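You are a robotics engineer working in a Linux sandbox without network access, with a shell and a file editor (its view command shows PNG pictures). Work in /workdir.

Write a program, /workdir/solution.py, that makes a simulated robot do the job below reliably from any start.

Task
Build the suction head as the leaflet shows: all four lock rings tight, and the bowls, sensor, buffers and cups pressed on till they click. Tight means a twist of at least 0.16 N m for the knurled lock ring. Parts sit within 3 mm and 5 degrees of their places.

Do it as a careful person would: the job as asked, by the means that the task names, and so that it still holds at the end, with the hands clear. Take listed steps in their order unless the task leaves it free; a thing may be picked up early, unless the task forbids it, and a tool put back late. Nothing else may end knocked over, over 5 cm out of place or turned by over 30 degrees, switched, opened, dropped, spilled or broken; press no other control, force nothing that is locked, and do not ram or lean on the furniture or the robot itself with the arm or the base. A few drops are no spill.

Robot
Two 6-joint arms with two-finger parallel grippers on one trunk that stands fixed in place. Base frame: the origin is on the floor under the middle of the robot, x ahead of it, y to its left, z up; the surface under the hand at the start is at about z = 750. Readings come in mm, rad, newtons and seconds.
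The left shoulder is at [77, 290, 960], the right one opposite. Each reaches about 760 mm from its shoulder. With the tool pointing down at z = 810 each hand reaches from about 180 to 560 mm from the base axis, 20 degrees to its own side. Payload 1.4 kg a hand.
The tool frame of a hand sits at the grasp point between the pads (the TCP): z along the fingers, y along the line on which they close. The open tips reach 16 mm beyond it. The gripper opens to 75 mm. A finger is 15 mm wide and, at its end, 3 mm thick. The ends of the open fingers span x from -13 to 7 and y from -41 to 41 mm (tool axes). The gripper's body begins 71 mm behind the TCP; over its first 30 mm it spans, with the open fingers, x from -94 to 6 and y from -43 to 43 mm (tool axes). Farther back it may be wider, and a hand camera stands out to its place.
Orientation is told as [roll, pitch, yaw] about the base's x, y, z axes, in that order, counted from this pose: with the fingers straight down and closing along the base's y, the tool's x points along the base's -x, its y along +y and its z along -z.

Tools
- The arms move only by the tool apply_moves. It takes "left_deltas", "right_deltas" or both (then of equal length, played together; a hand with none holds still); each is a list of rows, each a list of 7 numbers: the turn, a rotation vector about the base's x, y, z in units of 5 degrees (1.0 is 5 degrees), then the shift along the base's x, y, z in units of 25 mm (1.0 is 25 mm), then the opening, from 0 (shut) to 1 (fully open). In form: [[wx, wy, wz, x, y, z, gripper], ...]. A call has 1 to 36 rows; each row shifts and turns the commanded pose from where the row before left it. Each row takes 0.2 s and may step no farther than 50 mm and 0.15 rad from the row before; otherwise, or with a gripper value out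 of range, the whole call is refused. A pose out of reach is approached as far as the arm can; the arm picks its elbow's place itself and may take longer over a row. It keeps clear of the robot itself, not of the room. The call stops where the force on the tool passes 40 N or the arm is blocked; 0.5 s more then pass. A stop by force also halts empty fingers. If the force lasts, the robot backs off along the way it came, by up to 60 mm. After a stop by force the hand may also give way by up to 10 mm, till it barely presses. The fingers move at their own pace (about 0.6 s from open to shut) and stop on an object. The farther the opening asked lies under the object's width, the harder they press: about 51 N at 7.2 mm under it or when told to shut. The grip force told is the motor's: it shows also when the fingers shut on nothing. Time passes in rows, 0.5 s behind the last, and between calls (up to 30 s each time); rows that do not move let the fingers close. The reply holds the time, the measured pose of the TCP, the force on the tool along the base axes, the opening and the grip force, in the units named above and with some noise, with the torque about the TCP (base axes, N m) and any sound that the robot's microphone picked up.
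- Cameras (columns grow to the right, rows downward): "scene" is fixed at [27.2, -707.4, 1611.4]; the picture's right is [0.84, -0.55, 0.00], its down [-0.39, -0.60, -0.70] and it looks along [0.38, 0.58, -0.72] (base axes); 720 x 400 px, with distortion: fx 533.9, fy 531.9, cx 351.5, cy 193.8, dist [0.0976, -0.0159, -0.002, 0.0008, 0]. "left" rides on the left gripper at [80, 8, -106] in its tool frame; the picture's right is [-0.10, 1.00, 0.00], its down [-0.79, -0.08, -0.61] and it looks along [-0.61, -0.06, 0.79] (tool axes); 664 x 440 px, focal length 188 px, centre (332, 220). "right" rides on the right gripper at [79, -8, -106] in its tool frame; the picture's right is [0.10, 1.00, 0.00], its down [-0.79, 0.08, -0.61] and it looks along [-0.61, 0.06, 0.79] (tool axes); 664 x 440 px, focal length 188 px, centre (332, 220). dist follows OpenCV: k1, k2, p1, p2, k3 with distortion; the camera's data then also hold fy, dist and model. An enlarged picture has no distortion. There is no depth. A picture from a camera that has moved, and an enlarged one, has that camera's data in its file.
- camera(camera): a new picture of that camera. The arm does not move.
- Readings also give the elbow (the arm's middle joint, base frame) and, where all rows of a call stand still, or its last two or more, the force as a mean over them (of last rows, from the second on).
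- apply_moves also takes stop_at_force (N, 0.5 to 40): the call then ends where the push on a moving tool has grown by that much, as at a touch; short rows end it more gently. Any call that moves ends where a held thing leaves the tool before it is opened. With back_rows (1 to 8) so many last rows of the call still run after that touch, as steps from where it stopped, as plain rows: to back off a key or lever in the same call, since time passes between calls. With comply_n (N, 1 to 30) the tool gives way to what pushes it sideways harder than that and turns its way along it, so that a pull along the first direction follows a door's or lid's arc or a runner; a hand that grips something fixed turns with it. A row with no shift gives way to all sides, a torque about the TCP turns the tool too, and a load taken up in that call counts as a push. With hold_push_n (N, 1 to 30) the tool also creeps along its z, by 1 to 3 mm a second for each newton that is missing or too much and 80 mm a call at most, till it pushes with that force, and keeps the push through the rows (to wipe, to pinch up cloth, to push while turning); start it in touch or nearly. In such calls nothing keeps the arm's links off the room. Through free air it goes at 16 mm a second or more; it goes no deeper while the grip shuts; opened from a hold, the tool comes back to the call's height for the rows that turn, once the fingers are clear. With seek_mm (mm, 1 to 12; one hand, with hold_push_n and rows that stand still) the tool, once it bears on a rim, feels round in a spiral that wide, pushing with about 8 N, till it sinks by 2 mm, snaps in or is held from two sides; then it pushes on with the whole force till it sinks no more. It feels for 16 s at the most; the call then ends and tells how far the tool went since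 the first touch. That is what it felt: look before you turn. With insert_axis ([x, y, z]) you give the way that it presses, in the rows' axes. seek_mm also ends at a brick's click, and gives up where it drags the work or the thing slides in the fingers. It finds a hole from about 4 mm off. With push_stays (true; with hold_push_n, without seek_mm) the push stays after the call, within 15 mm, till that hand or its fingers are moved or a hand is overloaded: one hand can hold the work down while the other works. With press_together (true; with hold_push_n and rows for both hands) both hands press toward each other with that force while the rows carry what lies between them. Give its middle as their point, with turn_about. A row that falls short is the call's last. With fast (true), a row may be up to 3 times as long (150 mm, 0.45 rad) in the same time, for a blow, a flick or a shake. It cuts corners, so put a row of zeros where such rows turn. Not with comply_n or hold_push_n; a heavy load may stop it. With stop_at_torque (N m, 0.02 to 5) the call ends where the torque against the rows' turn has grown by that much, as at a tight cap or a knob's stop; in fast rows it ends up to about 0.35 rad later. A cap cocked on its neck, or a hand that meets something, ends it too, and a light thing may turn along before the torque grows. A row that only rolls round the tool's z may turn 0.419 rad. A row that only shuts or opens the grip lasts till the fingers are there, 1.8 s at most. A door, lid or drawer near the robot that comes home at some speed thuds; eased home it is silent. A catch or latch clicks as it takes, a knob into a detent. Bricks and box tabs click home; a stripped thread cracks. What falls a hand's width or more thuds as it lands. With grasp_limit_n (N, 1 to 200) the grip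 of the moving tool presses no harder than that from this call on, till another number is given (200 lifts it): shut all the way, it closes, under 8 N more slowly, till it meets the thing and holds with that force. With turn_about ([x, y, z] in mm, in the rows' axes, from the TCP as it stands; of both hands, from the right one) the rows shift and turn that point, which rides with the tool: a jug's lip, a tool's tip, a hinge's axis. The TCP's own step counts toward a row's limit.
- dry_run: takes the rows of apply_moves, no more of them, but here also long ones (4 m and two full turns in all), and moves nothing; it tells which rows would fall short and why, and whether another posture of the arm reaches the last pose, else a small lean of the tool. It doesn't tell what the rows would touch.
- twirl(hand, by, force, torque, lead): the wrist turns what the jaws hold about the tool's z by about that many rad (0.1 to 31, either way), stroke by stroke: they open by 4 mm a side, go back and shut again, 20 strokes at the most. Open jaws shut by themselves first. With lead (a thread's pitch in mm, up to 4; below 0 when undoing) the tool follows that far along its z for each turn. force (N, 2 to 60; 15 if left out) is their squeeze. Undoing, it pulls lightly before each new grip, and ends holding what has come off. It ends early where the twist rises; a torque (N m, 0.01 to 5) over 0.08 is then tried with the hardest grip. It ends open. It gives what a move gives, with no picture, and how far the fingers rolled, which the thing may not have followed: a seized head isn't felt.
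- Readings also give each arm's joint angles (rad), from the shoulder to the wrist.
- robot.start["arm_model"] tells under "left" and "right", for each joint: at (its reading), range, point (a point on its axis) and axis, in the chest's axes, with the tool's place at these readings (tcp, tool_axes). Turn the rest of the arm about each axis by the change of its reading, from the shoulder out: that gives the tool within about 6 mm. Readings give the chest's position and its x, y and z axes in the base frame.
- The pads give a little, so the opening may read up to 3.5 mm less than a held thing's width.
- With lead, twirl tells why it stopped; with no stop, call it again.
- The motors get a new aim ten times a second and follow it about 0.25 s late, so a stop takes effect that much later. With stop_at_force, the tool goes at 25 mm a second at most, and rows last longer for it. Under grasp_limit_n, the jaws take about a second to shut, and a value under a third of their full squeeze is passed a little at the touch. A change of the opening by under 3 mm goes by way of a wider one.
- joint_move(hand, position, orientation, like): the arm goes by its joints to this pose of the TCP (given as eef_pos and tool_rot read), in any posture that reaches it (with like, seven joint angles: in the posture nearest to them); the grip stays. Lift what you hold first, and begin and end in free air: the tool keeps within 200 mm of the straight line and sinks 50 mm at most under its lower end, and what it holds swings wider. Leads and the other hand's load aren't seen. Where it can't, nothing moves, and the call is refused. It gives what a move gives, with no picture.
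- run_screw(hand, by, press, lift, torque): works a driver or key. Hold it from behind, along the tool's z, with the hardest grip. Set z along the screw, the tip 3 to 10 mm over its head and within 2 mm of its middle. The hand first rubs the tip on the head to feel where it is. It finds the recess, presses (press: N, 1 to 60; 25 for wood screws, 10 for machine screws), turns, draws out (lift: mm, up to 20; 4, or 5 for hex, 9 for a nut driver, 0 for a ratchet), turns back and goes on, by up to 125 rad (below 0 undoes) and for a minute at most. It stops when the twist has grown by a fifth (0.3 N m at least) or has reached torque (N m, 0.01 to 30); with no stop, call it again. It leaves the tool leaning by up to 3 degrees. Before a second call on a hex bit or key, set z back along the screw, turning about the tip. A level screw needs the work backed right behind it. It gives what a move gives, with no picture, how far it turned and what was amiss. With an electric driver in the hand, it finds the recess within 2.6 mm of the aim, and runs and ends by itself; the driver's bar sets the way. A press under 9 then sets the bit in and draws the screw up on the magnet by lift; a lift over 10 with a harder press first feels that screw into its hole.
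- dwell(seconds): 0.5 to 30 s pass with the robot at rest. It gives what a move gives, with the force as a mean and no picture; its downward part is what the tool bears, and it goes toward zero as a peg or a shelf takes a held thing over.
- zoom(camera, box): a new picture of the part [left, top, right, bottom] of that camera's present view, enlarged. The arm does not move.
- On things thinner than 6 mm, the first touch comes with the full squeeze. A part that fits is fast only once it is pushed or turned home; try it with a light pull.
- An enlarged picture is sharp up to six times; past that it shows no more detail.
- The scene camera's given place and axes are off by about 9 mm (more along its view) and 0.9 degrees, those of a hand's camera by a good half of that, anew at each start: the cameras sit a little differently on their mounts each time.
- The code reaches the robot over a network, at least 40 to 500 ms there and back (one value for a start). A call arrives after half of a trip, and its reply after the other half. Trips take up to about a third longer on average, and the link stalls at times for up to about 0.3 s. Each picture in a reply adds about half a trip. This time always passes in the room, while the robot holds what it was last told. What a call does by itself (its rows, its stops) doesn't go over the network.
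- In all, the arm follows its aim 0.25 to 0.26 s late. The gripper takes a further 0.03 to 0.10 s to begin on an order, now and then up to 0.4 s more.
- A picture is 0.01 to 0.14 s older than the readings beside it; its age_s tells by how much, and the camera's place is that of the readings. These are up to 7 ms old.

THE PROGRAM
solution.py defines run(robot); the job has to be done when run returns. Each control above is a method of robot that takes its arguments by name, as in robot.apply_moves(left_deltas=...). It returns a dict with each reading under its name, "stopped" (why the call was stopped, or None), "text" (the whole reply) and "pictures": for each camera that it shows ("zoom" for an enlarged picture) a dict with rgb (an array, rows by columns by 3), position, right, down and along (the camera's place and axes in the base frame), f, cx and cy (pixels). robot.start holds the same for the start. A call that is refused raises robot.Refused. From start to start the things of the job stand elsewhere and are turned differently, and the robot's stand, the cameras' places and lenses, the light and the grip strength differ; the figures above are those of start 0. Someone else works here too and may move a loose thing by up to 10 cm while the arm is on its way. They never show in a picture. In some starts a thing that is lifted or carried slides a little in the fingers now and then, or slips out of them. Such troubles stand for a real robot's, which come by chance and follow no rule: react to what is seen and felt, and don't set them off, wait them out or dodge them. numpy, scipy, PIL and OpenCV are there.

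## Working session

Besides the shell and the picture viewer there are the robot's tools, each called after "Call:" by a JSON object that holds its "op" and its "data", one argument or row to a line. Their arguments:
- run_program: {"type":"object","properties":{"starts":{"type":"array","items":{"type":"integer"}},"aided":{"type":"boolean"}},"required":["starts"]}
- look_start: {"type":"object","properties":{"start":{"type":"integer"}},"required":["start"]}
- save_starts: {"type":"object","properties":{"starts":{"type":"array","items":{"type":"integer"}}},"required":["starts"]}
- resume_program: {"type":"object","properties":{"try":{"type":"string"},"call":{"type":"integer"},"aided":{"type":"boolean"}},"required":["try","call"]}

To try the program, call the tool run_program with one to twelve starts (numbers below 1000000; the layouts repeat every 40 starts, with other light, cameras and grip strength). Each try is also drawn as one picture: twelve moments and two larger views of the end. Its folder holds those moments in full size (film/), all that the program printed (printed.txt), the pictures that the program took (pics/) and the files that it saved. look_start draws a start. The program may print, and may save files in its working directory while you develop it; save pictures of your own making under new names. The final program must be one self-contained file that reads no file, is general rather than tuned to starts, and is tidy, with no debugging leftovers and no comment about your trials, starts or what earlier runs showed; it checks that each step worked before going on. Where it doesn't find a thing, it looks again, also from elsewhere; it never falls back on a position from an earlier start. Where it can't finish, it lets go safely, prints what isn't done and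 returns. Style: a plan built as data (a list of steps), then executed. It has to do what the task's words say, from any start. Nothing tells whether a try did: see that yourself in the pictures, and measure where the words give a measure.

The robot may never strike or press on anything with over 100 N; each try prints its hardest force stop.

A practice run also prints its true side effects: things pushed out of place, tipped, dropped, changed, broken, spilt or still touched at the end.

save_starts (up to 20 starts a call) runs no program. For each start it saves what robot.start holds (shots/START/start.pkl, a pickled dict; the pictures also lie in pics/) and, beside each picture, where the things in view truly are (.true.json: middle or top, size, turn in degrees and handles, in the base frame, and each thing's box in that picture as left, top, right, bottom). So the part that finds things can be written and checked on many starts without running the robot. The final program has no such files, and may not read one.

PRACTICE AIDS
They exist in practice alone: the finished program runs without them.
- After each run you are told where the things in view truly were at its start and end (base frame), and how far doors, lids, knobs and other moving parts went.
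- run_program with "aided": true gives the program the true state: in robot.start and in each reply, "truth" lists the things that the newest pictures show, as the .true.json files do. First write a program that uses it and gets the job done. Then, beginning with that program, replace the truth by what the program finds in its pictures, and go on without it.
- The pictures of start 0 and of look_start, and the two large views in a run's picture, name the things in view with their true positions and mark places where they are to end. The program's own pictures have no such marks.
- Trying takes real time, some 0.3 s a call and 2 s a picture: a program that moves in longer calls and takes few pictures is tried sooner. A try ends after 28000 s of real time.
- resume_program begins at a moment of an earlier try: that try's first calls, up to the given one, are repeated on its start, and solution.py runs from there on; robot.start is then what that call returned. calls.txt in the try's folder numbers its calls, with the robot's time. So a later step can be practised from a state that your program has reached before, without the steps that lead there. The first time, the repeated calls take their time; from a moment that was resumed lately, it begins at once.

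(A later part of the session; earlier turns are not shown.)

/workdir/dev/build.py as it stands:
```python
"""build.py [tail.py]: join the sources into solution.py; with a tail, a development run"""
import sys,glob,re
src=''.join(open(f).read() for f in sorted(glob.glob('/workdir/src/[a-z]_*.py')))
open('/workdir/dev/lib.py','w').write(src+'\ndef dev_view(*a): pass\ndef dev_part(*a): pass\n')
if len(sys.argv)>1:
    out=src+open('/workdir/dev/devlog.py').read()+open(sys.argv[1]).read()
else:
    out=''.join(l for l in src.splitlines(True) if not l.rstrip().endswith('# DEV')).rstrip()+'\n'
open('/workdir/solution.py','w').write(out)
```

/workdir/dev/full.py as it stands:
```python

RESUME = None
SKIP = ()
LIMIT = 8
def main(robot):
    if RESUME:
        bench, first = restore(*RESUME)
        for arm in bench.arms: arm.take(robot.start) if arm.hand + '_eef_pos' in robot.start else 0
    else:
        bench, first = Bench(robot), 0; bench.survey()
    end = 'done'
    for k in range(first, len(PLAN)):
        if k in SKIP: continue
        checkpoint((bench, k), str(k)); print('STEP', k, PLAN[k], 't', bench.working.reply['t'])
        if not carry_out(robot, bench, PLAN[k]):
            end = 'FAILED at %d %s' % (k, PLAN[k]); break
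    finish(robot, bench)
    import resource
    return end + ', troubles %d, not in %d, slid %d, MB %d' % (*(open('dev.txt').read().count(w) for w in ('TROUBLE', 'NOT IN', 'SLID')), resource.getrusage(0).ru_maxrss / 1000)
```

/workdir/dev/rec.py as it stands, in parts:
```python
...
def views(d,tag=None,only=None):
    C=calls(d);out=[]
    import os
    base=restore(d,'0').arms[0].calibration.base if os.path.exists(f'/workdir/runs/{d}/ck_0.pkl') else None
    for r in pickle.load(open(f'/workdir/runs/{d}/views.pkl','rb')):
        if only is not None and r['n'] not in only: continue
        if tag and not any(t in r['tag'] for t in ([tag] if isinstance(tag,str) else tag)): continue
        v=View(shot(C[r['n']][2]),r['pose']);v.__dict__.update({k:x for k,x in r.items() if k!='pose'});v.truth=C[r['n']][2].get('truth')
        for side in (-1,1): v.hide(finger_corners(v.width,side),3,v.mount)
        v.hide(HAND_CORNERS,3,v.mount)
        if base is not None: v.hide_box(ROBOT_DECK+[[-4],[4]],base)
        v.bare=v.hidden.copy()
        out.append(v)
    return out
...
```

```bash
cd /workdir/dev && sed -i "s/restore(d,'0').arms\[0\]/restore(d,'0')[0].arms[0]/" rec.py && cat lib.py build.py devlog.py | head -150; ls ../runs | tail -12; time python holdt.py 018_start3 018_start8 018_start7 2>&1 | tail -90
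```

```text
"""Build the suction head as the leaflet shows.

All places are kept in the mat's frame: the origin lies on the mat under the
middle of the base plate, x points toward the leaflet, y to the left, z up.
Lengths are in mm, angles in rad.  Poses are 4 x 4 matrices.
"""
from dataclasses import dataclass
from functools import cache, cached_property

import cv2
import numpy as np
from scipy.linalg import block_diag
from scipy.spatial.transform import Rotation

cv2.setNumThreads(1)

X, Y, Z = np.eye(3)
DEG = np.pi / 180
TOOL_DOWN = np.diag([-1.0, 1.0, -1.0])


class Trouble(Exception):
    """A step did not work and has to be tried anew; around a place, things may have moved."""

    def __init__(self, reason, place=None):
        super().__init__(reason)
        self.place = place


# ---------------------------------------------------------------- geometry

def turn(vector):
    return Rotation.from_rotvec(np.reshape(vector, (-1, 3))).as_matrix().reshape(np.shape(vector) + (3,))


def turn_vector(matrix):
    return Rotation.from_matrix(matrix).as_rotvec()


def unit(v):
    return v / np.maximum(np.linalg.norm(v, axis=-1, keepdims=True), 1e-9)


def angle_between(a, b):
    return np.arccos(np.clip(np.sum(a * b, axis=-1), -1, 1))


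def pose_of(rotation=np.eye(3), place=(0, 0, 0)):
    rotation, place = np.asarray(rotation, float), np.asarray(place, float)
    pose = np.zeros(np.broadcast_shapes(rotation.shape[:-2], place.shape[:-1]) + (4, 4))
    pose[..., :3, :3], pose[..., :3, 3], pose[..., 3, 3] = rotation, place, 1
    return pose


def inverse(pose):
    back = np.swapaxes(pose[..., :3, :3], -1, -2)
    return pose_of(back, -(back @ pose[..., :3, 3:])[..., 0])


def carry(pose, points):
    """Points (n, 3) of a frame, in the frame that holds the pose (or each of the poses)."""
    return np.asarray(points, float) @ np.swapaxes(pose[..., :3, :3], -1, -2) + (
        pose[..., None, :3, 3] if pose.ndim > 2 else pose[:3, 3])


def shifted(pose, shift):
    return pose_of(pose[..., :3, :3], pose[..., :3, 3] + shift)


def nudged(pose, step):
    """The pose shifted by step[:3] and turned about its own origin by step[3:]."""
    return pose_of(turn(step[3:]) @ pose[:3, :3], pose[:3, 3] + step[:3])


def step_between(start, end):
    return np.r_[end[:3, 3] - start[:3, 3], turn_vector(end[:3, :3] @ start[:3, :3].T)]


def frame_along(axis):
    """A rotation whose z is the axis."""
    return frame_toward(axis, np.where(np.abs(axis[..., :1]) < 0.8, X, Y))


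def frame_toward(axis, toward):
    """A rotation whose z is the axis and whose x leans to the given side."""
    side = unit(np.cross(axis, toward))
    return np.stack([np.cross(side, axis), side, np.broadcast_to(axis, side.shape)], -1)


def level(azimuth):
    """Level unit vectors at these azimuths."""
    return np.stack([np.cos(azimuth), np.sin(azimuth), np.zeros(np.shape(azimuth))], -1)


def camera_pose(shot):
    axes = np.column_stack([shot["right"], shot["down"], shot["along"]])
    return pose_of(Rotation.from_matrix(axes).as_matrix(), shot["position"])


# ---------------------------------------------------------------- the kit

MAT_HEIGHT = 762.0
TABLE_Z = -12.0
TABLE_FRONT = -246.0
PLATE_Z = 32.0
MAT = np.array([[-200.0, -400.0, TABLE_Z], [90.0, 400.0, 0.0]])
PLATE = np.array([[-60.0, -120.0, PLATE_Z - 18], [60.0, 120.0, PLATE_Z]])
BAR = np.array([[-163.0, -76.0, 0.0], [-131.0, 76.0, 14.6]])
STEMS = [(38.0, 95.0), (38.0, -95.0), (-38.0, 95.0), (-38.0, -95.0)]
STEM_HEIGHT = 56.0
SEATS = [(30.0, 31.0), (30.0, -31.0)]
SENSOR_HOLE = (-34.0, 0.0)
BUFFER_HOLES = [(-34.0, 46.0), (-34.0, -46.0)]
BAR_HOLES = [(-147.0, 60.0), (-147.0, 0.0), (-147.0, -60.0)]
PINS = [(5.5, 363.5), (5.5, 307), (5.5, 251), (5.5, 195), (-147, 280), (-147, 220),
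        (-75.5, -200), (-75.5, -276), (-75.5, -352), (14.5, -352)]
LABEL = np.array([[-202.0, 239.0, TABLE_Z], [-186.0, 392.0, 0.0]])
AREA = np.array([[-252.0, -480.0], [156.0, 528.0]])
PATCH = 24.0
SURE = 0.47
PITCH = 1.25
TWIST = 0.2
WRIST_FRICTION = 0.13
COUNTS = {"spring": 4, "ring": 4, "filter": 2, "bowl": 2, "sensor": 1, "buffer": 2, "cup": 4}
ROBOT_DECK = np.array([[-85.0, -430.0, 790.0], [162.0, 430.0, 858.0]])
SHOULDERS = [(60.0, 300.0, 850.0), (60.0, -300.0, 850.0)]
HAND_CORNERS = np.array([(x, y, z) for x in (-94, 6) for y in (-45, 45) for z in (-68, -110)])


def ground_height(points):
    """The height of the table, the mat, the bar or the plate under each point."""
    x, y = points[..., 0], points[..., 1]
    height = np.full(x.shape, TABLE_Z)
    for low, high in (MAT, BAR, PLATE):
        height[(x > low[0]) & (x < high[0]) & (y > low[1]) & (y < high[1])] = high[2]
    return height


def on_open_mat(point, margin=16):
    return not ground_height(point + margin * level(np.arange(8) * np.pi / 4)).any()


def finger_corners(opening, side):
    """Corners of one finger's hull in the tool frame."""
    outline = [(7, 16, 3), (-9, 16, 3), (7, -10, 8), (-36, -10, 8), (7, -55, 23), (-84, -55, 23),
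               (7, -71, 23), (-98, -62, 23), (-98, -71, 23)]
    return np.array([(x, side * (opening / 2 + y), z) for x, z, thick in outline for y in (0, thick)])


# ---------------------------------------------------------------- pictures
016_start3
016_start5
016_start7
016_start8
017_start5
018_start3
018_start5
018_start7
018_start8
019_start3
019_start5
019_start7
53 spri tilt  20 0.83>0.83 ( 0.0  0.0   0) 0.38>0.83 ( 0.0  0.0   0) 0.16>0.80 ( 0.0 -1.0   0) 0.80>0.80 ( 0.0 -0.0  12)
56 spri tilt  20 0.73>0.73 ( 0.0  0.0  -0) 0.36>0.74 ( 0.0 -0.5  -0) 0.09>0.73 ( 0.0  0.0  -0) 0.62>0.62 ( 0.0  0.0  12)
78 spri tilt  10 0.68>0.68 ( 0.0  0.0  -0) 0.25>0.68 ( 0.0 -0.5  -0) 0.07>0.63 ( 0.0  0.5  -0) 0.57>0.57 ( 0.0  0.0  12)
81 spri tilt  10 0.56>0.56 ( 0.0  0.0  -0) 0.30>0.65 ( 0.0 -0.5  -0) 0.06>0.65 ( 0.1 -0.5  -0) 0.53>0.53 ( 0.0 -0.0  12)
112 spri tilt  30 0.62>0.62 ( 0.0  0.0   0) 0.43>0.43 ( 0.0  3.0   0) 0.25>0.62 ( 0.1  0.0   0) 0.71>0.71 ( 0.0  0.0  12)
115 spri tilt  30 0.51>0.51 ( 0.0  0.0   0) 0.32>0.60 ( 0.0 -1.0   0) 0.09>0.60 ( 0.0 -1.0   0) 0.66>0.66 ( 0.0  0.0  12)
145 spri tilt   0 0.84>0.84 ( 0.0  0.0  -0) 0.56>0.56 ( 0.0  3.0  -0) 0.15>0.85 ( 0.0 -0.5  -0) 0.72>0.72 ( 0.0  0.0  12)
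148 spri tilt   0 0.75>0.75 ( 0.0  0.0  -0) 0.66>0.66 ( 0.0  3.0  -0) 0.39>0.74 ( 0.0  0.5  -0) 0.71>0.71 ( 0.0 -0.0  12)
170 ring tilt  10 0.78>0.78 ( 0.0  0.0  -0) 0.56>0.56 ( 0.0  3.0  -0) 0.21>0.77 ( 0.0  0.0  -0) 0.60>0.60 ( 0.0  0.0  12)
173 ring tilt  10 0.78>0.78 ( 0.0  0.0  -0) 0.52>0.52 ( 0.0  3.0  -0) 0.26>0.78 ( 0.0  0.0  -0) 0.63>0.63 ( 0.0  0.0  12)
243 ring tilt  10 0.65>0.65 ( 0.0  0.0  -0) 0.66>0.66 ( 0.0  3.0  -0) 0.20>0.76 ( 0.0  1.0  -0) 0.60>0.60 ( 0.0  0.0  12)
246 ring tilt  10 0.59>0.59 ( 0.0  0.0  -0) 0.63>0.63 ( 0.0  3.0  -0) 0.22>0.73 ( 0.0  1.5  -0) 0.56>0.56 ( 0.0  0.0  12)
317 ring tilt  20 0.26>0.81 ( 0.1 -5.0   0) 0.21>0.81 ( 0.1 -5.5   0) 0.26>0.80 ( 0.1 -5.5   0) 0.23>0.63 ( 0.1 -5.5  12)
320 ring tilt  20 0.23>0.82 ( 0.0 -5.0  -0) 0.21>0.81 ( 0.0 -5.5  -0) 0.30>0.80 ( 0.1 -5.5  -0) 0.21>0.67 ( 0.0 -5.5  12)
405 ring tilt  40 0.51>0.51 ( 0.0  0.0   0) 0.57>0.57 ( 0.0  3.0   0) 0.29>0.72 ( 0.1  1.5   0) 0.55>0.55 ( 0.0  0.0  12)
408 ring tilt  40 0.53>0.53 ( 0.0  0.0   0) 0.60>0.60 ( 0.0  3.0   0) 0.39>0.74 ( 0.0  1.0   0) 0.50>0.50 ( 0.0  0.0  12)
481 filt tilt  10 0.76>0.76 ( 0.0  0.0  -0) 0.45>0.76 ( 0.0 -0.5  -0) 0.13>0.76 ( 0.1 -0.5  -0) 0.73>0.73 ( 0.0  0.0  12)
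484 filt tilt  10 0.56>0.56 ( 0.0  0.0  -0) 0.38>0.57 ( 0.0 -0.5  -0) 0.31>0.57 ( 0.0 -0.5  -0) 0.62>0.62 ( 0.0  0.0  12)
517 filt tilt  50 0.68>0.68 ( 0.0  0.0   0) 0.38>0.68 ( 0.0  0.0   0) 0.15>0.66 ( 0.0 -0.5   0) 0.54>0.54 ( 0.0  0.0  12)
520 filt tilt  50 0.62>0.62 ( 0.0  0.0   0) 0.12>0.64 ( 0.0 -0.5   0) 0.06>0.64 ( 0.1 -0.5   0) 0.42>0.42 ( 0.0  0.0  12)
548 bowl tilt  10 0.73>0.73 ( 0.0  0.0  -0) 0.60>0.60 ( 0.0  3.0  -0) 0.46>0.78 ( 0.0  1.0  -0) 0.51>0.65 ( 0.3  0.6   9)
551 bowl tilt  10 0.70>0.70 ( 0.0  0.0  -0) 0.64>0.64 ( 0.0  3.0  -0) 0.52>0.75 ( 0.0  1.5  -0) 0.51>0.51 ( 0.0  0.0  12)
581 bowl tilt  20 0.72>0.72 ( 0.0  0.0  -0) 0.51>0.51 ( 0.0  3.0  -0) 0.42>0.77 ( 0.0  0.5  -0) 0.56>0.56 ( 0.0  0.0  12)
584 bowl tilt  20 0.71>0.71 ( 0.0  0.0   0) 0.49>0.49 ( 0.0  3.0   0) 0.46>0.75 ( 0.0  0.5   0) 0.55>0.55 ( 0.0  0.0  12)
618 sens tilt  10 0.35>0.35 ( 0.0  0.0  -0) 0.29>0.29 ( 0.0  3.0  -0) 0.13>0.34 ( 0.0  1.5  -0) 0.20>0.20 ( 0.0  0.0  12)
621 sens tilt  10 0.73>0.73 ( 0.0  0.0  -0) 0.35>0.35 ( 0.0  3.0  -0) 0.13>0.72 ( 0.1  1.0  -0) 0.53>0.53 ( 0.0  0.0  12)
784 sens tilt  50 0.74>0.74 ( 0.0  0.0  -0) 0.67>0.67 ( 0.0  3.0  -0) 0.50>0.50 ( 0.0  7.0  -0) 0.62>0.62 ( 0.0  0.0  12)
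787 sens tilt  50 0.80>0.80 ( 0.0  0.0  -0) 0.23>0.84 ( 0.0 -0.5  -0) 0.15>0.84 ( 0.0 -0.5  -0) 0.63>0.63 ( 0.0  0.0  12)
840 sens tilt  10 0.77>0.77 ( 0.0  0.0  -0) 0.26>0.26 ( 0.0  3.0  -0) 0.04>0.76 ( 0.0  0.5  -0) 0.44>0.44 ( 0.0  0.0  12)
843 sens tilt  10 0.72>0.72 ( 0.0  0.0  -0) 0.64>0.64 ( 0.0  3.0  -0) 0.12>0.72 ( 0.1  0.5  -0) 0.48>0.48 ( 0.0  0.0  12)
1012 sens tilt  70 0.81>0.81 ( 0.0  0.0   0) 0.75>0.75 ( 0.0  3.0   0) 0.58>0.58 ( 0.0  7.0   0) 0.68>0.68 ( 0.0  0.0  12)
1015 sens tilt  70 0.67>0.67 ( 0.0  0.0   0) 0.32>0.67 ( 0.0  0.0   0) 0.32>0.67 ( 0.0  0.0   0) 0.63>0.63 ( 0.0  0.0  12)
1062 sens tilt  10 0.81>0.81 ( 0.0  0.0  -0) 0.29>0.29 ( 0.0  3.0  -0) 0.13>0.75 ( 0.0  1.0  -0) 0.45>0.45 ( 0.0  0.0  12)
1065 sens tilt  10 0.73>0.73 ( 0.0  0.0  -0) 0.57>0.57 ( 0.0  3.0  -0) 0.14>0.73 ( 0.0  0.5  -0) 0.51>0.51 ( 0.0  0.0  12)
1231 sens tilt  70 0.82>0.82 ( 0.0  0.0   0) 0.79>0.79 ( 0.0  3.0   0) 0.70>0.70 ( 0.0  7.0   0) 0.70>0.70 ( 0.0  0.0  12)
1234 sens tilt  70 0.78>0.78 ( 0.0  0.0   0) 0.37>0.78 ( 0.0  0.5   0) 0.37>0.75 ( 0.1 -0.5   0) 0.68>0.68 ( 0.0 -0.0  12)
53 spri tilt  20 0.76>0.76 ( 0.0  0.0   0) 0.38>0.78 ( 0.0 -1.5   0) 0.12>0.75 ( 0.0 -0.5   0) 0.60>0.60 ( 0.0  0.0  12)
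56 spri tilt  20 0.68>0.68 ( 0.0  0.0   0) 0.38>0.76 ( 0.0 -0.5   0) 0.08>0.75 ( 0.0 -1.0   0) 0.66>0.66 ( 0.0  0.0  12)
55 spri tilt  10 0.74>0.74 ( 0.0  0.0  -0) 0.70>0.70 ( 0.0  3.0  -0) 0.16>0.76 ( 0.0  1.5  -0) 0.71>0.71 ( 0.0  0.0  12)
58 spri tilt  10 0.67>0.67 ( 0.0  0.0  -0) 0.58>0.58 ( 0.0  3.0  -0) 0.08>0.65 ( 0.0  0.5  -0) 0.53>0.53 ( 0.0  0.0  12)
81 spri tilt  30 0.48>0.48 ( 0.0  0.0  -0) 0.24>0.61 ( 0.0 -1.0  -0) 0.12>0.61 ( 0.0 -1.0  -0) 0.60>0.60 ( 0.0  0.0  12)
84 spri tilt  30 0.55>0.55 ( 0.0  0.0  -0) 0.25>0.61 ( 0.0 -2.0  -0) 0.10>0.61 ( 0.1 -2.0  -0) 0.64>0.64 ( 0.0  0.0  12)
112 spri tilt  10 0.70>0.70 ( 0.0  0.0  -0) 0.40>0.40 ( 0.0  3.0  -0) 0.13>0.70 ( 0.1  0.0  -0) 0.72>0.72 ( 0.0  0.0  12)
115 spri tilt  10 0.65>0.65 ( 0.0  0.0  -0) 0.33>0.66 ( 0.0 -0.5  -0) 0.08>0.66 ( 0.0 -0.5  -0) 0.59>0.59 ( 0.0  0.0  12)
157 spri tilt  50 0.75>0.75 ( 0.0  0.0   0) 0.76>0.76 ( 0.0  3.0   0) 0.37>0.78 ( 0.0  1.0   0) 0.79>0.79 ( 0.0  0.0  12)
160 spri tilt  50 0.76>0.76 ( 0.0  0.0  -0) 0.75>0.75 ( 0.0  3.0  -0) 0.33>0.79 ( 0.0  1.0  -0) 0.78>0.78 ( 0.0 -0.0  12)
185 spri tilt  10 0.82>0.82 ( 0.0  0.0  -0) 0.46>0.46 ( 0.0  3.0  -0) 0.10>0.73 ( 0.0  0.5  -0) 0.76>0.76 ( 0.0  0.0  12)
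188 spri tilt  10 0.74>0.74 ( 0.0  0.0   0) 0.39>0.39 ( 0.0  3.0   0) 0.13>0.68 ( 0.0 -0.5   0) 0.64>0.64 ( 0.0  0.0  12)
212 ring tilt  11 0.77>0.77 ( 0.0  0.0  -0) 0.51>0.51 ( 0.0  3.0  -0) 0.24>0.83 ( 0.0  0.5  -0) 0.67>0.67 ( 0.0  0.0  12)
215 ring tilt  11 0.76>0.76 ( 0.0  0.0  -0) 0.55>0.55 ( 0.0  3.0  -0) 0.28>0.79 ( 0.0  0.5  -0) 0.61>0.61 ( 0.0  0.0  12)
288 ring tilt  10 0.73>0.73 ( 0.0  0.0  -0) 0.42>0.42 ( 0.0  3.0  -0) 0.24>0.71 ( 0.1  0.0  -0) 0.53>0.53 ( 0.0  0.0  12)
291 ring tilt  10 0.69>0.69 ( 0.0  0.0  -0) 0.46>0.46 ( 0.0  3.0  -0) 0.22>0.68 ( 0.1  0.0  -0) 0.61>0.61 ( 0.0  0.0  12)
365 ring tilt  10 0.80>0.80 ( 0.0  0.0  -0) 0.50>0.50 ( 0.0  3.0  -0) 0.27>0.80 ( 0.0  0.0  -0) 0.60>0.60 ( 0.0  0.0  12)
368 ring tilt  10 0.76>0.76 ( 0.0  0.0  -0) 0.48>0.48 ( 0.0  3.0  -0) 0.21>0.75 ( 0.0  0.5  -0) 0.62>0.62 ( 0.0  0.0  12)
441 ring tilt  20 0.79>0.79 ( 0.0  0.0  -0) 0.42>0.42 ( 0.0  3.0  -0) 0.14>0.80 ( 0.0  0.5  -0) 0.68>0.68 ( 0.0  0.0  12)
444 ring tilt  20 0.78>0.78 ( 0.0  0.0  -0) 0.44>0.44 ( 0.0  3.0  -0) 0.24>0.78 ( 0.0  0.0  -0) 0.63>0.63 ( 0.0  0.0  12)
524 filt tilt  10 0.47>0.47 ( 0.0  0.0  -0) 0.58>0.58 ( 0.0  3.0  -0) 0.21>0.63 ( 0.0  1.5  -0) 0.51>0.51 ( 0.0 -0.0  12)
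527 filt tilt  10 0.51>0.51 ( 0.0  0.0  -0) 0.55>0.55 ( 0.0  3.0  -0) 0.26>0.62 ( 0.1  1.5  -0) 0.50>0.50 ( 0.0  0.0  12)
559 filt tilt  10 0.67>0.67 ( 0.0  0.0  -0) 0.54>0.54 ( 0.0  3.0  -0) 0.19>0.76 ( 0.0  1.0  -0) 0.67>0.67 ( 0.0 -0.0  12)
562 filt tilt  10 0.48>0.48 ( 0.0  0.0  -0) 0.40>0.40 ( 0.0  3.0  -0) 0.21>0.55 ( 0.0  1.0  -0) 0.48>0.48 ( 0.0  0.0  12)
582 bowl tilt  10 0.80>0.80 ( 0.0  0.0  -0) 0.57>0.57 ( 0.0  3.0  -0) 0.44>0.74 ( 0.0  1.5  -0) 0.58>0.58 ( 0.0  0.0  12)
585 bowl tilt  10 0.73>0.73 ( 0.0  0.0  -0) 0.66>0.66 ( 0.0  3.0  -0) 0.46>0.76 ( 0.0  1.0  -0) 0.60>0.60 ( 0.0  0.0  12)
613 bowl tilt  10 0.76>0.76 ( 0.0  0.0  -0) 0.61>0.61 ( 0.0  3.0  -0) 0.48>0.76 ( 0.0  1.5  -0) 0.55>0.55 ( 0.0  0.0  12)
616 bowl tilt  10 0.73>0.73 ( 0.0  0.0  -0) 0.64>0.64 ( 0.0  3.0  -0) 0.53>0.74 ( 0.0  1.5  -0) 0.63>0.63 ( 0.0 -0.0  12)
real	0m13.473s
user	0m12.891s
sys	0m0.485s
```

```bash
cd /workdir/dev && sed -i 's/^SKIP = .*/SKIP = range(0, 16)/; s/^LIMIT = .*/LIMIT = 5/' full.py && python build.py full.py && cat build.py && grep -n "def dev_view" -B30 -A40 ../solution.py | sed -n 1,130p
```

```text
"""build.py [tail.py]: join the sources into solution.py; with a tail, a development run"""
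import sys,glob,re
src=''.join(open(f).read() for f in sorted(glob.glob('/workdir/src/[a-z]_*.py')))
open('/workdir/dev/lib.py','w').write(src+'\ndef dev_view(*a): pass\ndef dev_part(*a): pass\n')
if len(sys.argv)>1:
    out=src+open('/workdir/dev/devlog.py').read()+open(sys.argv[1]).read()
else:
    out=''.join(l for l in src.splitlines(True) if not l.rstrip().endswith('# DEV')).rstrip()+'\n'
open('/workdir/solution.py','w').write(out)
2206-    finish(robot, bench)
2207-    for step in todo:
2208-        print(f"not done: {step}")
2209-
2210-import pickle, sys, time, traceback
2211-class Recorder:
2212-    """logs every call to calls.pkl (a stream of pickles; pictures as png)"""
2213-    def __init__(s, robot):
2214-        s.r, s.start, s.Refused, s.n = robot, robot.start, robot.Refused, 0
2215-        s.file = open('calls.pkl', 'wb'); s.put('start', {}, robot.start)
2216-    def put(s, name, args, reply):
2217-        reply = dict(reply)
2218-        reply['pictures'] = {c: dict(p, rgb=cv2.imencode('.png', p['rgb'], [cv2.IMWRITE_PNG_COMPRESSION, 1])[1]) for c, p in reply.get('pictures', {}).items()}
2219-        pickle.dump((name, args, reply), s.file); s.file.flush()
2220-    def __getattr__(s, name):
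2221-        def call(**args):
2222-            reply = getattr(s.r, name)(**args); s.n += 1; s.put(name, args, reply); return reply
2223-        return call
2224-np.set_printoptions(precision=2, suppress=True, linewidth=200)
2225-def run(robot):
2226-    global REC
2227-    out = sys.stdout; sys.stdout = open('dev.txt', 'w', buffering=1); t = time.time(); REC = Recorder(robot); end = None
2228-    try: end = main(REC)
2229-    except Exception:
2230-        traceback.print_exc(file=sys.stdout); end = traceback.format_exc()[-300:]
2231-    sys.stdout = out
2232-    print('wall %.0f cpu %.0f' % (time.time() - t, time.process_time()), end or '')
2233-
2234-import os
2235-DEV = dict(views=[], k=0)
2236:def dev_view(arm, view):
2237-    view.n = REC.n
2238-    DEV['views'].append(dict(n=REC.n, tag='wide' if view.f < 200 else 'zoom', hand=arm.hand, pose=view.pose, located=view.located, tool=arm.pose, mount=arm.calibration.mount, width=arm.width, reading=arm.reading, sides=arm.sides))
2239-    pickle.dump(DEV['views'], open('views.pkl', 'wb'))
2240-    if hasattr(view, 'share') and (not view.located or view.share < 0.6 or view.chi > 30): print('    view', REC.n, view.located, 'f %.0f share %.2f chi %.0f' % (view.f, view.share, view.chi), view.step * [1, 1, 1, 57, 57, 57])
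2241-def dev_part(views, shape, pose, tag):
2242-    os.makedirs('fits', exist_ok=True); kind = [k for k in SHAPES if SHAPES[k] is shape][0]
2243-    for v in views:
2244-        im = np.clip(255 * (v.rgb / 255.) ** 0.7 * (1 - 0.25 * (v.hidden[..., None] > 0)), 0, 255).astype(np.uint8)
2245-        p = np.r_[carry(pose, shape.outline(carry(inverse(pose), v.eye), 1.5)[0])]
2246-        for pts, col in ((p, (0, 255, 0)), (fixture_outline(v.eye)[0], (255, 0, 255))):
2247-            for u in v.project(pts):
2248-                if abs(u).max() < 2000: cv2.circle(im, tuple(np.round(u * 8).astype(int).tolist()), 8, col, -1, cv2.LINE_AA, 3)
2249-        cv2.putText(im, '%d %s' % (v.n, tag), (5, 18), 0, 0.6, (255, 255, 0), 2)
2250-        cv2.imwrite('fits/%04d_%s_%s.jpg' % (v.n, tag, kind), im[..., ::-1], [cv2.IMWRITE_JPEG_QUALITY, 85])
2251-    pickle.dump((tag, kind, [v.n for v in views], pose), open('fits.pkl', 'ab'))
2252-class _P(pickle.Pickler):
2253-    def persistent_id(s, o): return 'robot' if isinstance(o, Recorder) else None
2254-class _U(pickle.Unpickler):
2255-    def persistent_load(s, i): return REC
2256-    def find_class(s, m, n): return globals()[n] if n in ('Bench', 'Arm', 'Chain', 'Calibration', 'Part', 'Solid', 'Stop') else super().find_class(m, n)
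2257-def checkpoint(state, name):
2258-    import copyreg, types
2259-    mod = sys.modules.setdefault(Bench.__module__, types.ModuleType(Bench.__module__))
2260-    for k, v in list(globals().items()):
2261-        if isinstance(v, type): setattr(mod, k, v)
2262-    _P(open('ck_%s.pkl' % name, 'wb')).dump((REC.n, state)); print('CHECKPOINT', name, REC.n)
2263-def restore(run, name):
2264-    REC.n, state = _U(open('/workdir/runs/%s/ck_%s.pkl' % (run, name), 'rb')).load(); return state
2265-def say(tag, r, hand):
2266-    import re
2267-    extra = [l for l in r['text'].splitlines() if not re.match(r'(t|\w+ joints allow[^:]*|left_\w[\w ]*|right_\w[\w ]*|chest \w+):', l)]
2268-    print('  ', tag, REC.n, 't %.1f' % r['t'], 'F', np.array(r[hand + '_force']), 'M', np.array(r[hand + '_ft_torque']), 'w', r[hand + '_gripper_width'], r['stopped'] or '', ' | '.join(extra))
2269-
2270-RESUME = None
2271-SKIP = range(0, 16)
2272-LIMIT = 5
2273-def main(robot):
2274-    if RESUME:
2275-        bench, first = restore(*RESUME)
2276-        for arm in bench.arms: arm.take(robot.start) if arm.hand + '_eef_pos' in robot.start else 0
```

Call:
{"op": "run_program", "data": {
  "starts": [3,7,8,5,0,1]
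}}

```text
start 3: the program ran to its end; ended at 397 s after 294 calls; force stops 0; side effects: none; picture: runs/020_start3/film.png
truly, at the start (base frame, mm): coil spring middle [412.0, 85.0, 775.0], turned -96.0 degrees; coil spring middle [231.0, 55.0, 763.0], turned -137.0 degrees; coil spring middle [314.0, 59.0, 775.0], turned 38.0 degrees; coil spring middle [360.0, -145.0, 775.0], turned -145.0 degrees; air filter middle [299.0, 123.0, 774.0], turned -15.0 degrees; air filter middle [425.0, 267.0, 762.0], turned -90.0 degrees; knurled lock ring middle [452.0, 189.0, 769.0], turned 127.0 degrees; suction cup middle [227.0, -430.0, 765.0], turned 38.0 degrees; knurled lock ring middle [453.0, -27.0, 769.0], turned 53.0 degrees; suction cup middle [337.0, -335.0, 780.0], turned -32.0 degrees; knurled lock ring middle [295.0, -38.0, 769.0], turned -105.0 degrees; suction cup middle [402.0, -404.0, 780.0], turned 37.0 degrees; knurled lock ring middle [340.0, -24.0, 769.0], turned 171.0 degrees; suction cup middle [479.0, -564.0, 780.0], turned 89.0 degrees; filter bowl middle [507.0, -414.0, 780.0], turned 10.0 degrees; buffer peg middle [359.0, -77.0, 790.0], turned -134.0 degrees
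truly, at the end (base frame, mm): coil spring middle [412.0, 85.0, 775.0], turned -96.0 degrees; coil spring middle [231.0, 55.0, 763.0], turned -137.0 degrees; coil spring middle [314.0, 59.0, 775.0], turned 38.0 degrees; coil spring middle [360.0, -145.0, 775.0], turned -145.0 degrees; air filter middle [299.0, 123.0, 774.0], turned -15.0 degrees; air filter middle [425.0, 267.0, 762.0], turned -90.0 degrees; knurled lock ring middle [452.0, 189.0, 769.0], turned 127.0 degrees; suction cup middle [227.0, -430.0, 765.0], turned 38.0 degrees; knurled lock ring middle [453.0, -27.0, 769.0], turned 53.0 degrees; suction cup middle [483.0, -100.0, 855.0], turned 5.0 degrees; knurled lock ring middle [295.0, -38.0, 769.0], turned -105.0 degrees; suction cup middle [483.0, -290.0, 855.0], turned 52.0 degrees; knurled lock ring middle [340.0, -24.0, 769.0], turned 171.0 degrees; suction cup middle [407.0, -100.0, 855.0], turned 151.0 degrees; filter bowl middle [507.0, -414.0, 780.0], turned 10.0 degrees; buffer peg middle [411.0, -149.0, 808.0], turned -126.0 degrees
wall 846 cpu 26 FAILED at 22 press on the cup at (-38.0, -95.0), troubles 6, not in 3, slid 1, MB 413

start 7: the program ran to its end; ended at 626 s after 274 calls; force stops 0; side effects: none; picture: runs/020_start7/film.png
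truly, at the start (base frame, mm): coil spring middle [493.0, -269.0, 775.0], turned 90.0 degrees; coil spring middle [598.0, -55.0, 775.0], turned -120.0 degrees; coil spring middle [663.0, -16.0, 763.0], turned -155.0 degrees; coil spring middle [425.0, -40.0, 763.0], turned 120.0 degrees; air filter middle [290.0, -168.0, 762.0], turned 74.0 degrees; air filter middle [366.0, -125.0, 774.0], turned -64.0 degrees; knurled lock ring middle [510.0, -145.0, 769.0], turned 43.0 degrees; suction cup middle [209.0, -381.0, 780.0], turned -129.0 degrees; knurled lock ring middle [528.0, -11.0, 769.0], turned -135.0 degrees; knurled lock ring middle [355.0, -171.0, 769.0], turned -132.0 degrees; suction cup middle [286.0, -608.0, 780.0], turned 145.0 degrees; knurled lock ring middle [434.0, -91.0, 769.0], turned 61.0 degrees; suction cup middle [165.0, -738.0, 768.0], turned 18.0 degrees; filter bowl middle [238.0, -509.0, 780.0], turned -56.0 degrees; buffer peg middle [623.0, -127.0, 790.0], turned -53.0 degrees; filter bowl middle [304.0, -530.0, 780.0], turned 53.0 degrees
truly, at the end (base frame, mm): coil spring middle [493.0, -269.0, 775.0], turned 90.0 degrees; coil spring middle [598.0, -55.0, 775.0], turned -120.0 degrees; coil spring middle [663.0, -16.0, 763.0], turned -155.0 degrees; coil spring middle [425.0, -40.0, 763.0], turned 120.0 degrees; air filter middle [290.0, -168.0, 762.0], turned 74.0 degrees; air filter middle [366.0, -125.0, 774.0], turned -64.0 degrees; knurled lock ring middle [510.0, -145.0, 769.0], turned 43.0 degrees; suction cup middle [209.0, -381.0, 780.0], turned -129.0 degrees; knurled lock ring middle [528.0, -11.0, 769.0], turned -135.0 degrees; suction cup middle [35.0, -455.0, 780.0], turned -159.0 degrees; knurled lock ring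 middle [355.0, -171.0, 769.0], turned -132.0 degrees; suction cup middle [286.0, -608.0, 780.0], turned 145.0 degrees; knurled lock ring middle [434.0, -91.0, 769.0], turned 61.0 degrees; suction cup middle [165.0, -738.0, 768.0], turned 18.0 degrees; filter bowl middle [238.0, -509.0, 780.0], turned -56.0 degrees; buffer peg middle [623.0, -127.0, 790.0], turned -53.0 degrees
wall 888 cpu 188 FAILED at 16 press on the sensor at (-34.0, 0.0), troubles 6, not in 0, slid 0, MB 417

start 8: the program ran to its end; ended at 419 s after 320 calls; force stops 0; side effects: none; picture: runs/020_start8/film.png
truly, at the start (base frame, mm): coil spring middle [352.0, -112.0, 775.0], turned -131.0 degrees; coil spring middle [261.0, 67.0, 775.0], turned -41.0 degrees; coil spring middle [253.0, 276.0, 775.0], turned 68.0 degrees; coil spring middle [275.0, 233.0, 775.0], turned 72.0 degrees; air filter middle [355.0, 358.0, 762.0], turned 16.0 degrees; air filter middle [251.0, -40.0, 774.0], turned -9.0 degrees; knurled lock ring middle [305.0, 61.0, 769.0], turned 100.0 degrees; suction cup middle [423.0, -260.0, 780.0], turned -79.0 degrees; knurled lock ring middle [361.0, 83.0, 769.0], turned -96.0 degrees; suction cup middle [453.0, -395.0, 780.0], turned 19.0 degrees; knurled lock ring middle [445.0, 316.0, 761.0], turned -103.0 degrees; suction cup middle [250.0, -417.0, 780.0], turned -16.0 degrees; knurled lock ring middle [315.0, 171.0, 769.0], turned 106.0 degrees; suction cup middle [534.0, -384.0, 780.0], turned -106.0 degrees; filter bowl middle [484.0, -274.0, 780.0], turned -166.0 degrees; buffer peg middle [251.0, 157.0, 790.0], turned -66.0 degrees
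truly, at the end (base frame, mm): coil spring middle [352.0, -112.0, 775.0], turned -131.0 degrees; coil spring middle [261.0, 67.0, 775.0], turned -41.0 degrees; coil spring middle [253.0, 276.0, 775.0], turned 68.0 degrees; coil spring middle [275.0, 233.0, 775.0], turned 72.0 degrees; air filter middle [355.0, 358.0, 762.0], turned 16.0 degrees; air filter middle [251.0, -40.0, 774.0], turned -9.0 degrees; knurled lock ring middle [305.0, 61.0, 769.0], turned 100.0 degrees; suction cup middle [483.0, 0.0, 855.0], turned 3.0 degrees; knurled lock ring middle [361.0, 83.0, 769.0], turned -96.0 degrees; suction cup middle [483.0, -190.0, 855.0], turned 49.0 degrees; knurled lock ring middle [445.0, 316.0, 761.0], turned -103.0 degrees; suction cup middle [407.0, -190.0, 855.0], turned 45.0 degrees; knurled lock ring middle [315.0, 171.0, 769.0], turned 106.0 degrees; suction cup middle [407.0, 0.0, 855.0], turned -54.0 degrees; filter bowl middle [484.0, -274.0, 780.0], turned -166.0 degrees; buffer peg middle [411.0, -141.0, 808.0], turned -118.0 degrees
wall 891 cpu 36 done, troubles 2, not in 0, slid 0, MB 414

start 5: the program ran to its end; ended at 625 s after 380 calls; force stops 0; side effects: none; picture: runs/020_start5/film.png
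truly, at the start (base frame, mm): coil spring middle [234.0, 337.0, 775.0], turned 80.0 degrees; coil spring middle [352.0, 431.0, 763.0], turned 55.0 degrees; coil spring middle [313.0, 288.0, 775.0], turned -127.0 degrees; coil spring middle [299.0, 102.0, 775.0], turned 103.0 degrees; air filter middle [289.0, -56.0, 774.0], turned -105.0 degrees; air filter middle [263.0, 238.0, 774.0], turned -32.0 degrees; knurled lock ring middle [265.0, 153.0, 769.0], turned -28.0 degrees; suction cup middle [200.0, -69.0, 780.0], turned -109.0 degrees; knurled lock ring middle [202.0, 266.0, 769.0], turned -90.0 degrees; suction cup middle [202.0, -250.0, 780.0], turned 101.0 degrees; knurled lock ring middle [355.0, 188.0, 769.0], turned -46.0 degrees; suction cup middle [466.0, -336.0, 780.0], turned 165.0 degrees; knurled lock ring middle [279.0, 361.0, 769.0], turned 38.0 degrees; suction cup middle [471.0, -410.0, 768.0], turned -119.0 degrees; filter bowl middle [270.0, -214.0, 780.0], turned 38.0 degrees; buffer peg middle [385.0, 240.0, 790.0], turned -38.0 degrees
truly, at the end (base frame, mm): coil spring middle [234.0, 337.0, 775.0], turned 80.0 degrees; coil spring middle [352.0, 431.0, 763.0], turned 55.0 degrees; coil spring middle [313.0, 288.0, 775.0], turned -127.0 degrees; coil spring middle [299.0, 102.0, 775.0], turned 103.0 degrees; air filter middle [289.0, -56.0, 774.0], turned -105.0 degrees; air filter middle [263.0, 238.0, 774.0], turned -32.0 degrees; knurled lock ring middle [265.0, 153.0, 769.0], turned -28.0 degrees; suction cup middle [357.0, -90.0, 855.0], turned -12.0 degrees; knurled lock ring middle [202.0, 266.0, 769.0], turned -90.0 degrees; suction cup middle [357.0, 100.0, 855.0], turned -110.0 degrees; knurled lock ring middle [355.0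, 188.0, 769.0], turned -46.0 degrees; suction cup middle [433.0, 100.0, 855.0], turned -150.0 degrees; knurled lock ring middle [279.0, 361.0, 769.0], turned 38.0 degrees; suction cup middle [433.0, -90.0, 855.0], turned -73.0 degrees; filter bowl middle [270.0, -214.0, 780.0], turned 38.0 degrees; buffer peg middle [361.0, -41.0, 808.0], turned -30.0 degrees
wall 1092 cpu 57 done, troubles 2, not in 0, slid 0, MB 415

start 0: the program ran to its end; ended at 375 s after 289 calls; force stops 0; side effects: none; picture: runs/020_start0/film.png
truly, at the start (base frame, mm): coil spring middle [434.0, 209.0, 775.0], turned -170.0 degrees; coil spring middle [385.0, -60.0, 775.0], turned -44.0 degrees; coil spring middle [346.0, -20.0, 775.0], turned 67.0 degrees; coil spring middle [440.0, 107.0, 775.0], turned 14.0 degrees; air filter middle [333.0, 206.0, 762.0], turned 98.0 degrees; air filter middle [450.0, -136.0, 774.0], turned -143.0 degrees; knurled lock ring middle [452.0, 271.0, 757.0], turned -22.0 degrees; suction cup middle [440.0, -192.0, 780.0], turned -176.0 degrees; knurled lock ring middle [330.0, 39.0, 757.0], turned -123.0 degrees; suction cup middle [374.0, -349.0, 780.0], turned -76.0 degrees; knurled lock ring middle [507.0, 20.0, 769.0], turned 37.0 degrees; suction cup middle [462.0, -304.0, 780.0], turned -119.0 degrees; knurled lock ring middle [556.0, 12.0, 769.0], turned -71.0 degrees; suction cup middle [591.0, -538.0, 780.0], turned 0.0 degrees; filter bowl middle [539.0, -399.0, 780.0], turned -125.0 degrees; buffer peg middle [435.0, 24.0, 790.0], turned 46.0 degrees
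truly, at the end (base frame, mm): coil spring middle [434.0, 209.0, 775.0], turned -170.0 degrees; coil spring middle [385.0, -60.0, 775.0], turned -44.0 degrees; coil spring middle [346.0, -20.0, 775.0], turned 67.0 degrees; coil spring middle [440.0, 107.0, 775.0], turned 14.0 degrees; air filter middle [333.0, 206.0, 762.0], turned 98.0 degrees; air filter middle [450.0, -136.0, 774.0], turned -143.0 degrees; knurled lock ring middle [452.0, 271.0, 757.0], turned -22.0 degrees; suction cup middle [507.0, -50.0, 855.0], turned -161.0 degrees; knurled lock ring middle [330.0, 39.0, 757.0], turned -123.0 degrees; suction cup middle [583.0, -240.0, 855.0], turned -54.0 degrees; knurled lock ring middle [507.0, 20.0, 769.0], turned 37.0 degrees; suction cup middle [583.0, -50.0, 855.0], turned -104.0 degrees; suction cup middle [507.0, -240.0, 855.0], turned 38.0 degrees; filter bowl middle [539.0, -399.0, 780.0], turned -125.0 degrees; buffer peg middle [511.0, -99.0, 808.0], turned 39.0 degrees; filter bowl middle [630.0, -371.0, 780.0], turned -30.0 degrees
wall 807 cpu 22 done, troubles 0, not in 0, slid 0, MB 408

start 1: the program ran to its end; ended at 339 s after 279 calls; force stops 0; side effects: none; picture: runs/020_start1/film.png
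truly, at the start (base frame, mm): coil spring middle [413.0, 52.0, 775.0], turned -16.0 degrees; coil spring middle [307.0, 249.0, 775.0], turned -10.0 degrees; coil spring middle [330.0, -18.0, 775.0], turned 13.0 degrees; coil spring middle [256.0, 146.0, 775.0], turned -107.0 degrees; air filter middle [254.0, 15.0, 774.0], turned 151.0 degrees; air filter middle [396.0, 296.0, 774.0], turned -17.0 degrees; knurled lock ring middle [344.0, 355.0, 757.0], turned 27.0 degrees; suction cup middle [446.0, -256.0, 780.0], turned 66.0 degrees; knurled lock ring middle [228.0, 240.0, 757.0], turned -103.0 degrees; suction cup middle [282.0, -200.0, 780.0], turned 126.0 degrees; knurled lock ring middle [439.0, 130.0, 769.0], turned -34.0 degrees; suction cup middle [254.0, -428.0, 780.0], turned -14.0 degrees; knurled lock ring middle [346.0, 72.0, 769.0], turned 40.0 degrees; suction cup middle [496.0, -420.0, 780.0], turned 58.0 degrees; filter bowl middle [292.0, -295.0, 780.0], turned 12.0 degrees; buffer peg middle [346.0, -207.0, 790.0], turned 168.0 degrees
truly, at the end (base frame, mm): coil spring middle [413.0, 52.0, 775.0], turned -16.0 degrees; coil spring middle [307.0, 249.0, 775.0], turned -10.0 degrees; coil spring middle [330.0, -18.0, 775.0], turned 13.0 degrees; coil spring middle [256.0, 146.0, 775.0], turned -107.0 degrees; air filter middle [254.0, 15.0, 774.0], turned 151.0 degrees; air filter middle [396.0, 296.0, 774.0], turned -17.0 degrees; knurled lock ring middle [344.0, 355.0, 757.0], turned 27.0 degrees; suction cup middle [483.0, 0.0, 855.0], turned 29.0 degrees; knurled lock ring middle [228.0, 240.0, 757.0], turned -103.0 degrees; suction cup middle [483.0, -190.0, 855.0], turned 97.0 degrees; knurled lock ring middle [439.0, 130.0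, 769.0], turned -34.0 degrees; suction cup middle [407.0, -190.0, 855.0], turned 39.0 degrees; knurled lock ring middle [346.0, 72.0, 769.0], turned 40.0 degrees; suction cup middle [407.0, 0.0, 855.0], turned 118.0 degrees; filter bowl middle [292.0, -295.0, 780.0], turned 12.0 degrees; buffer peg middle [411.0, -141.0, 808.0], turned 175.0 degrees
wall 786 cpu 21 done, troubles 0, not in 0, slid 0, MB 406
```

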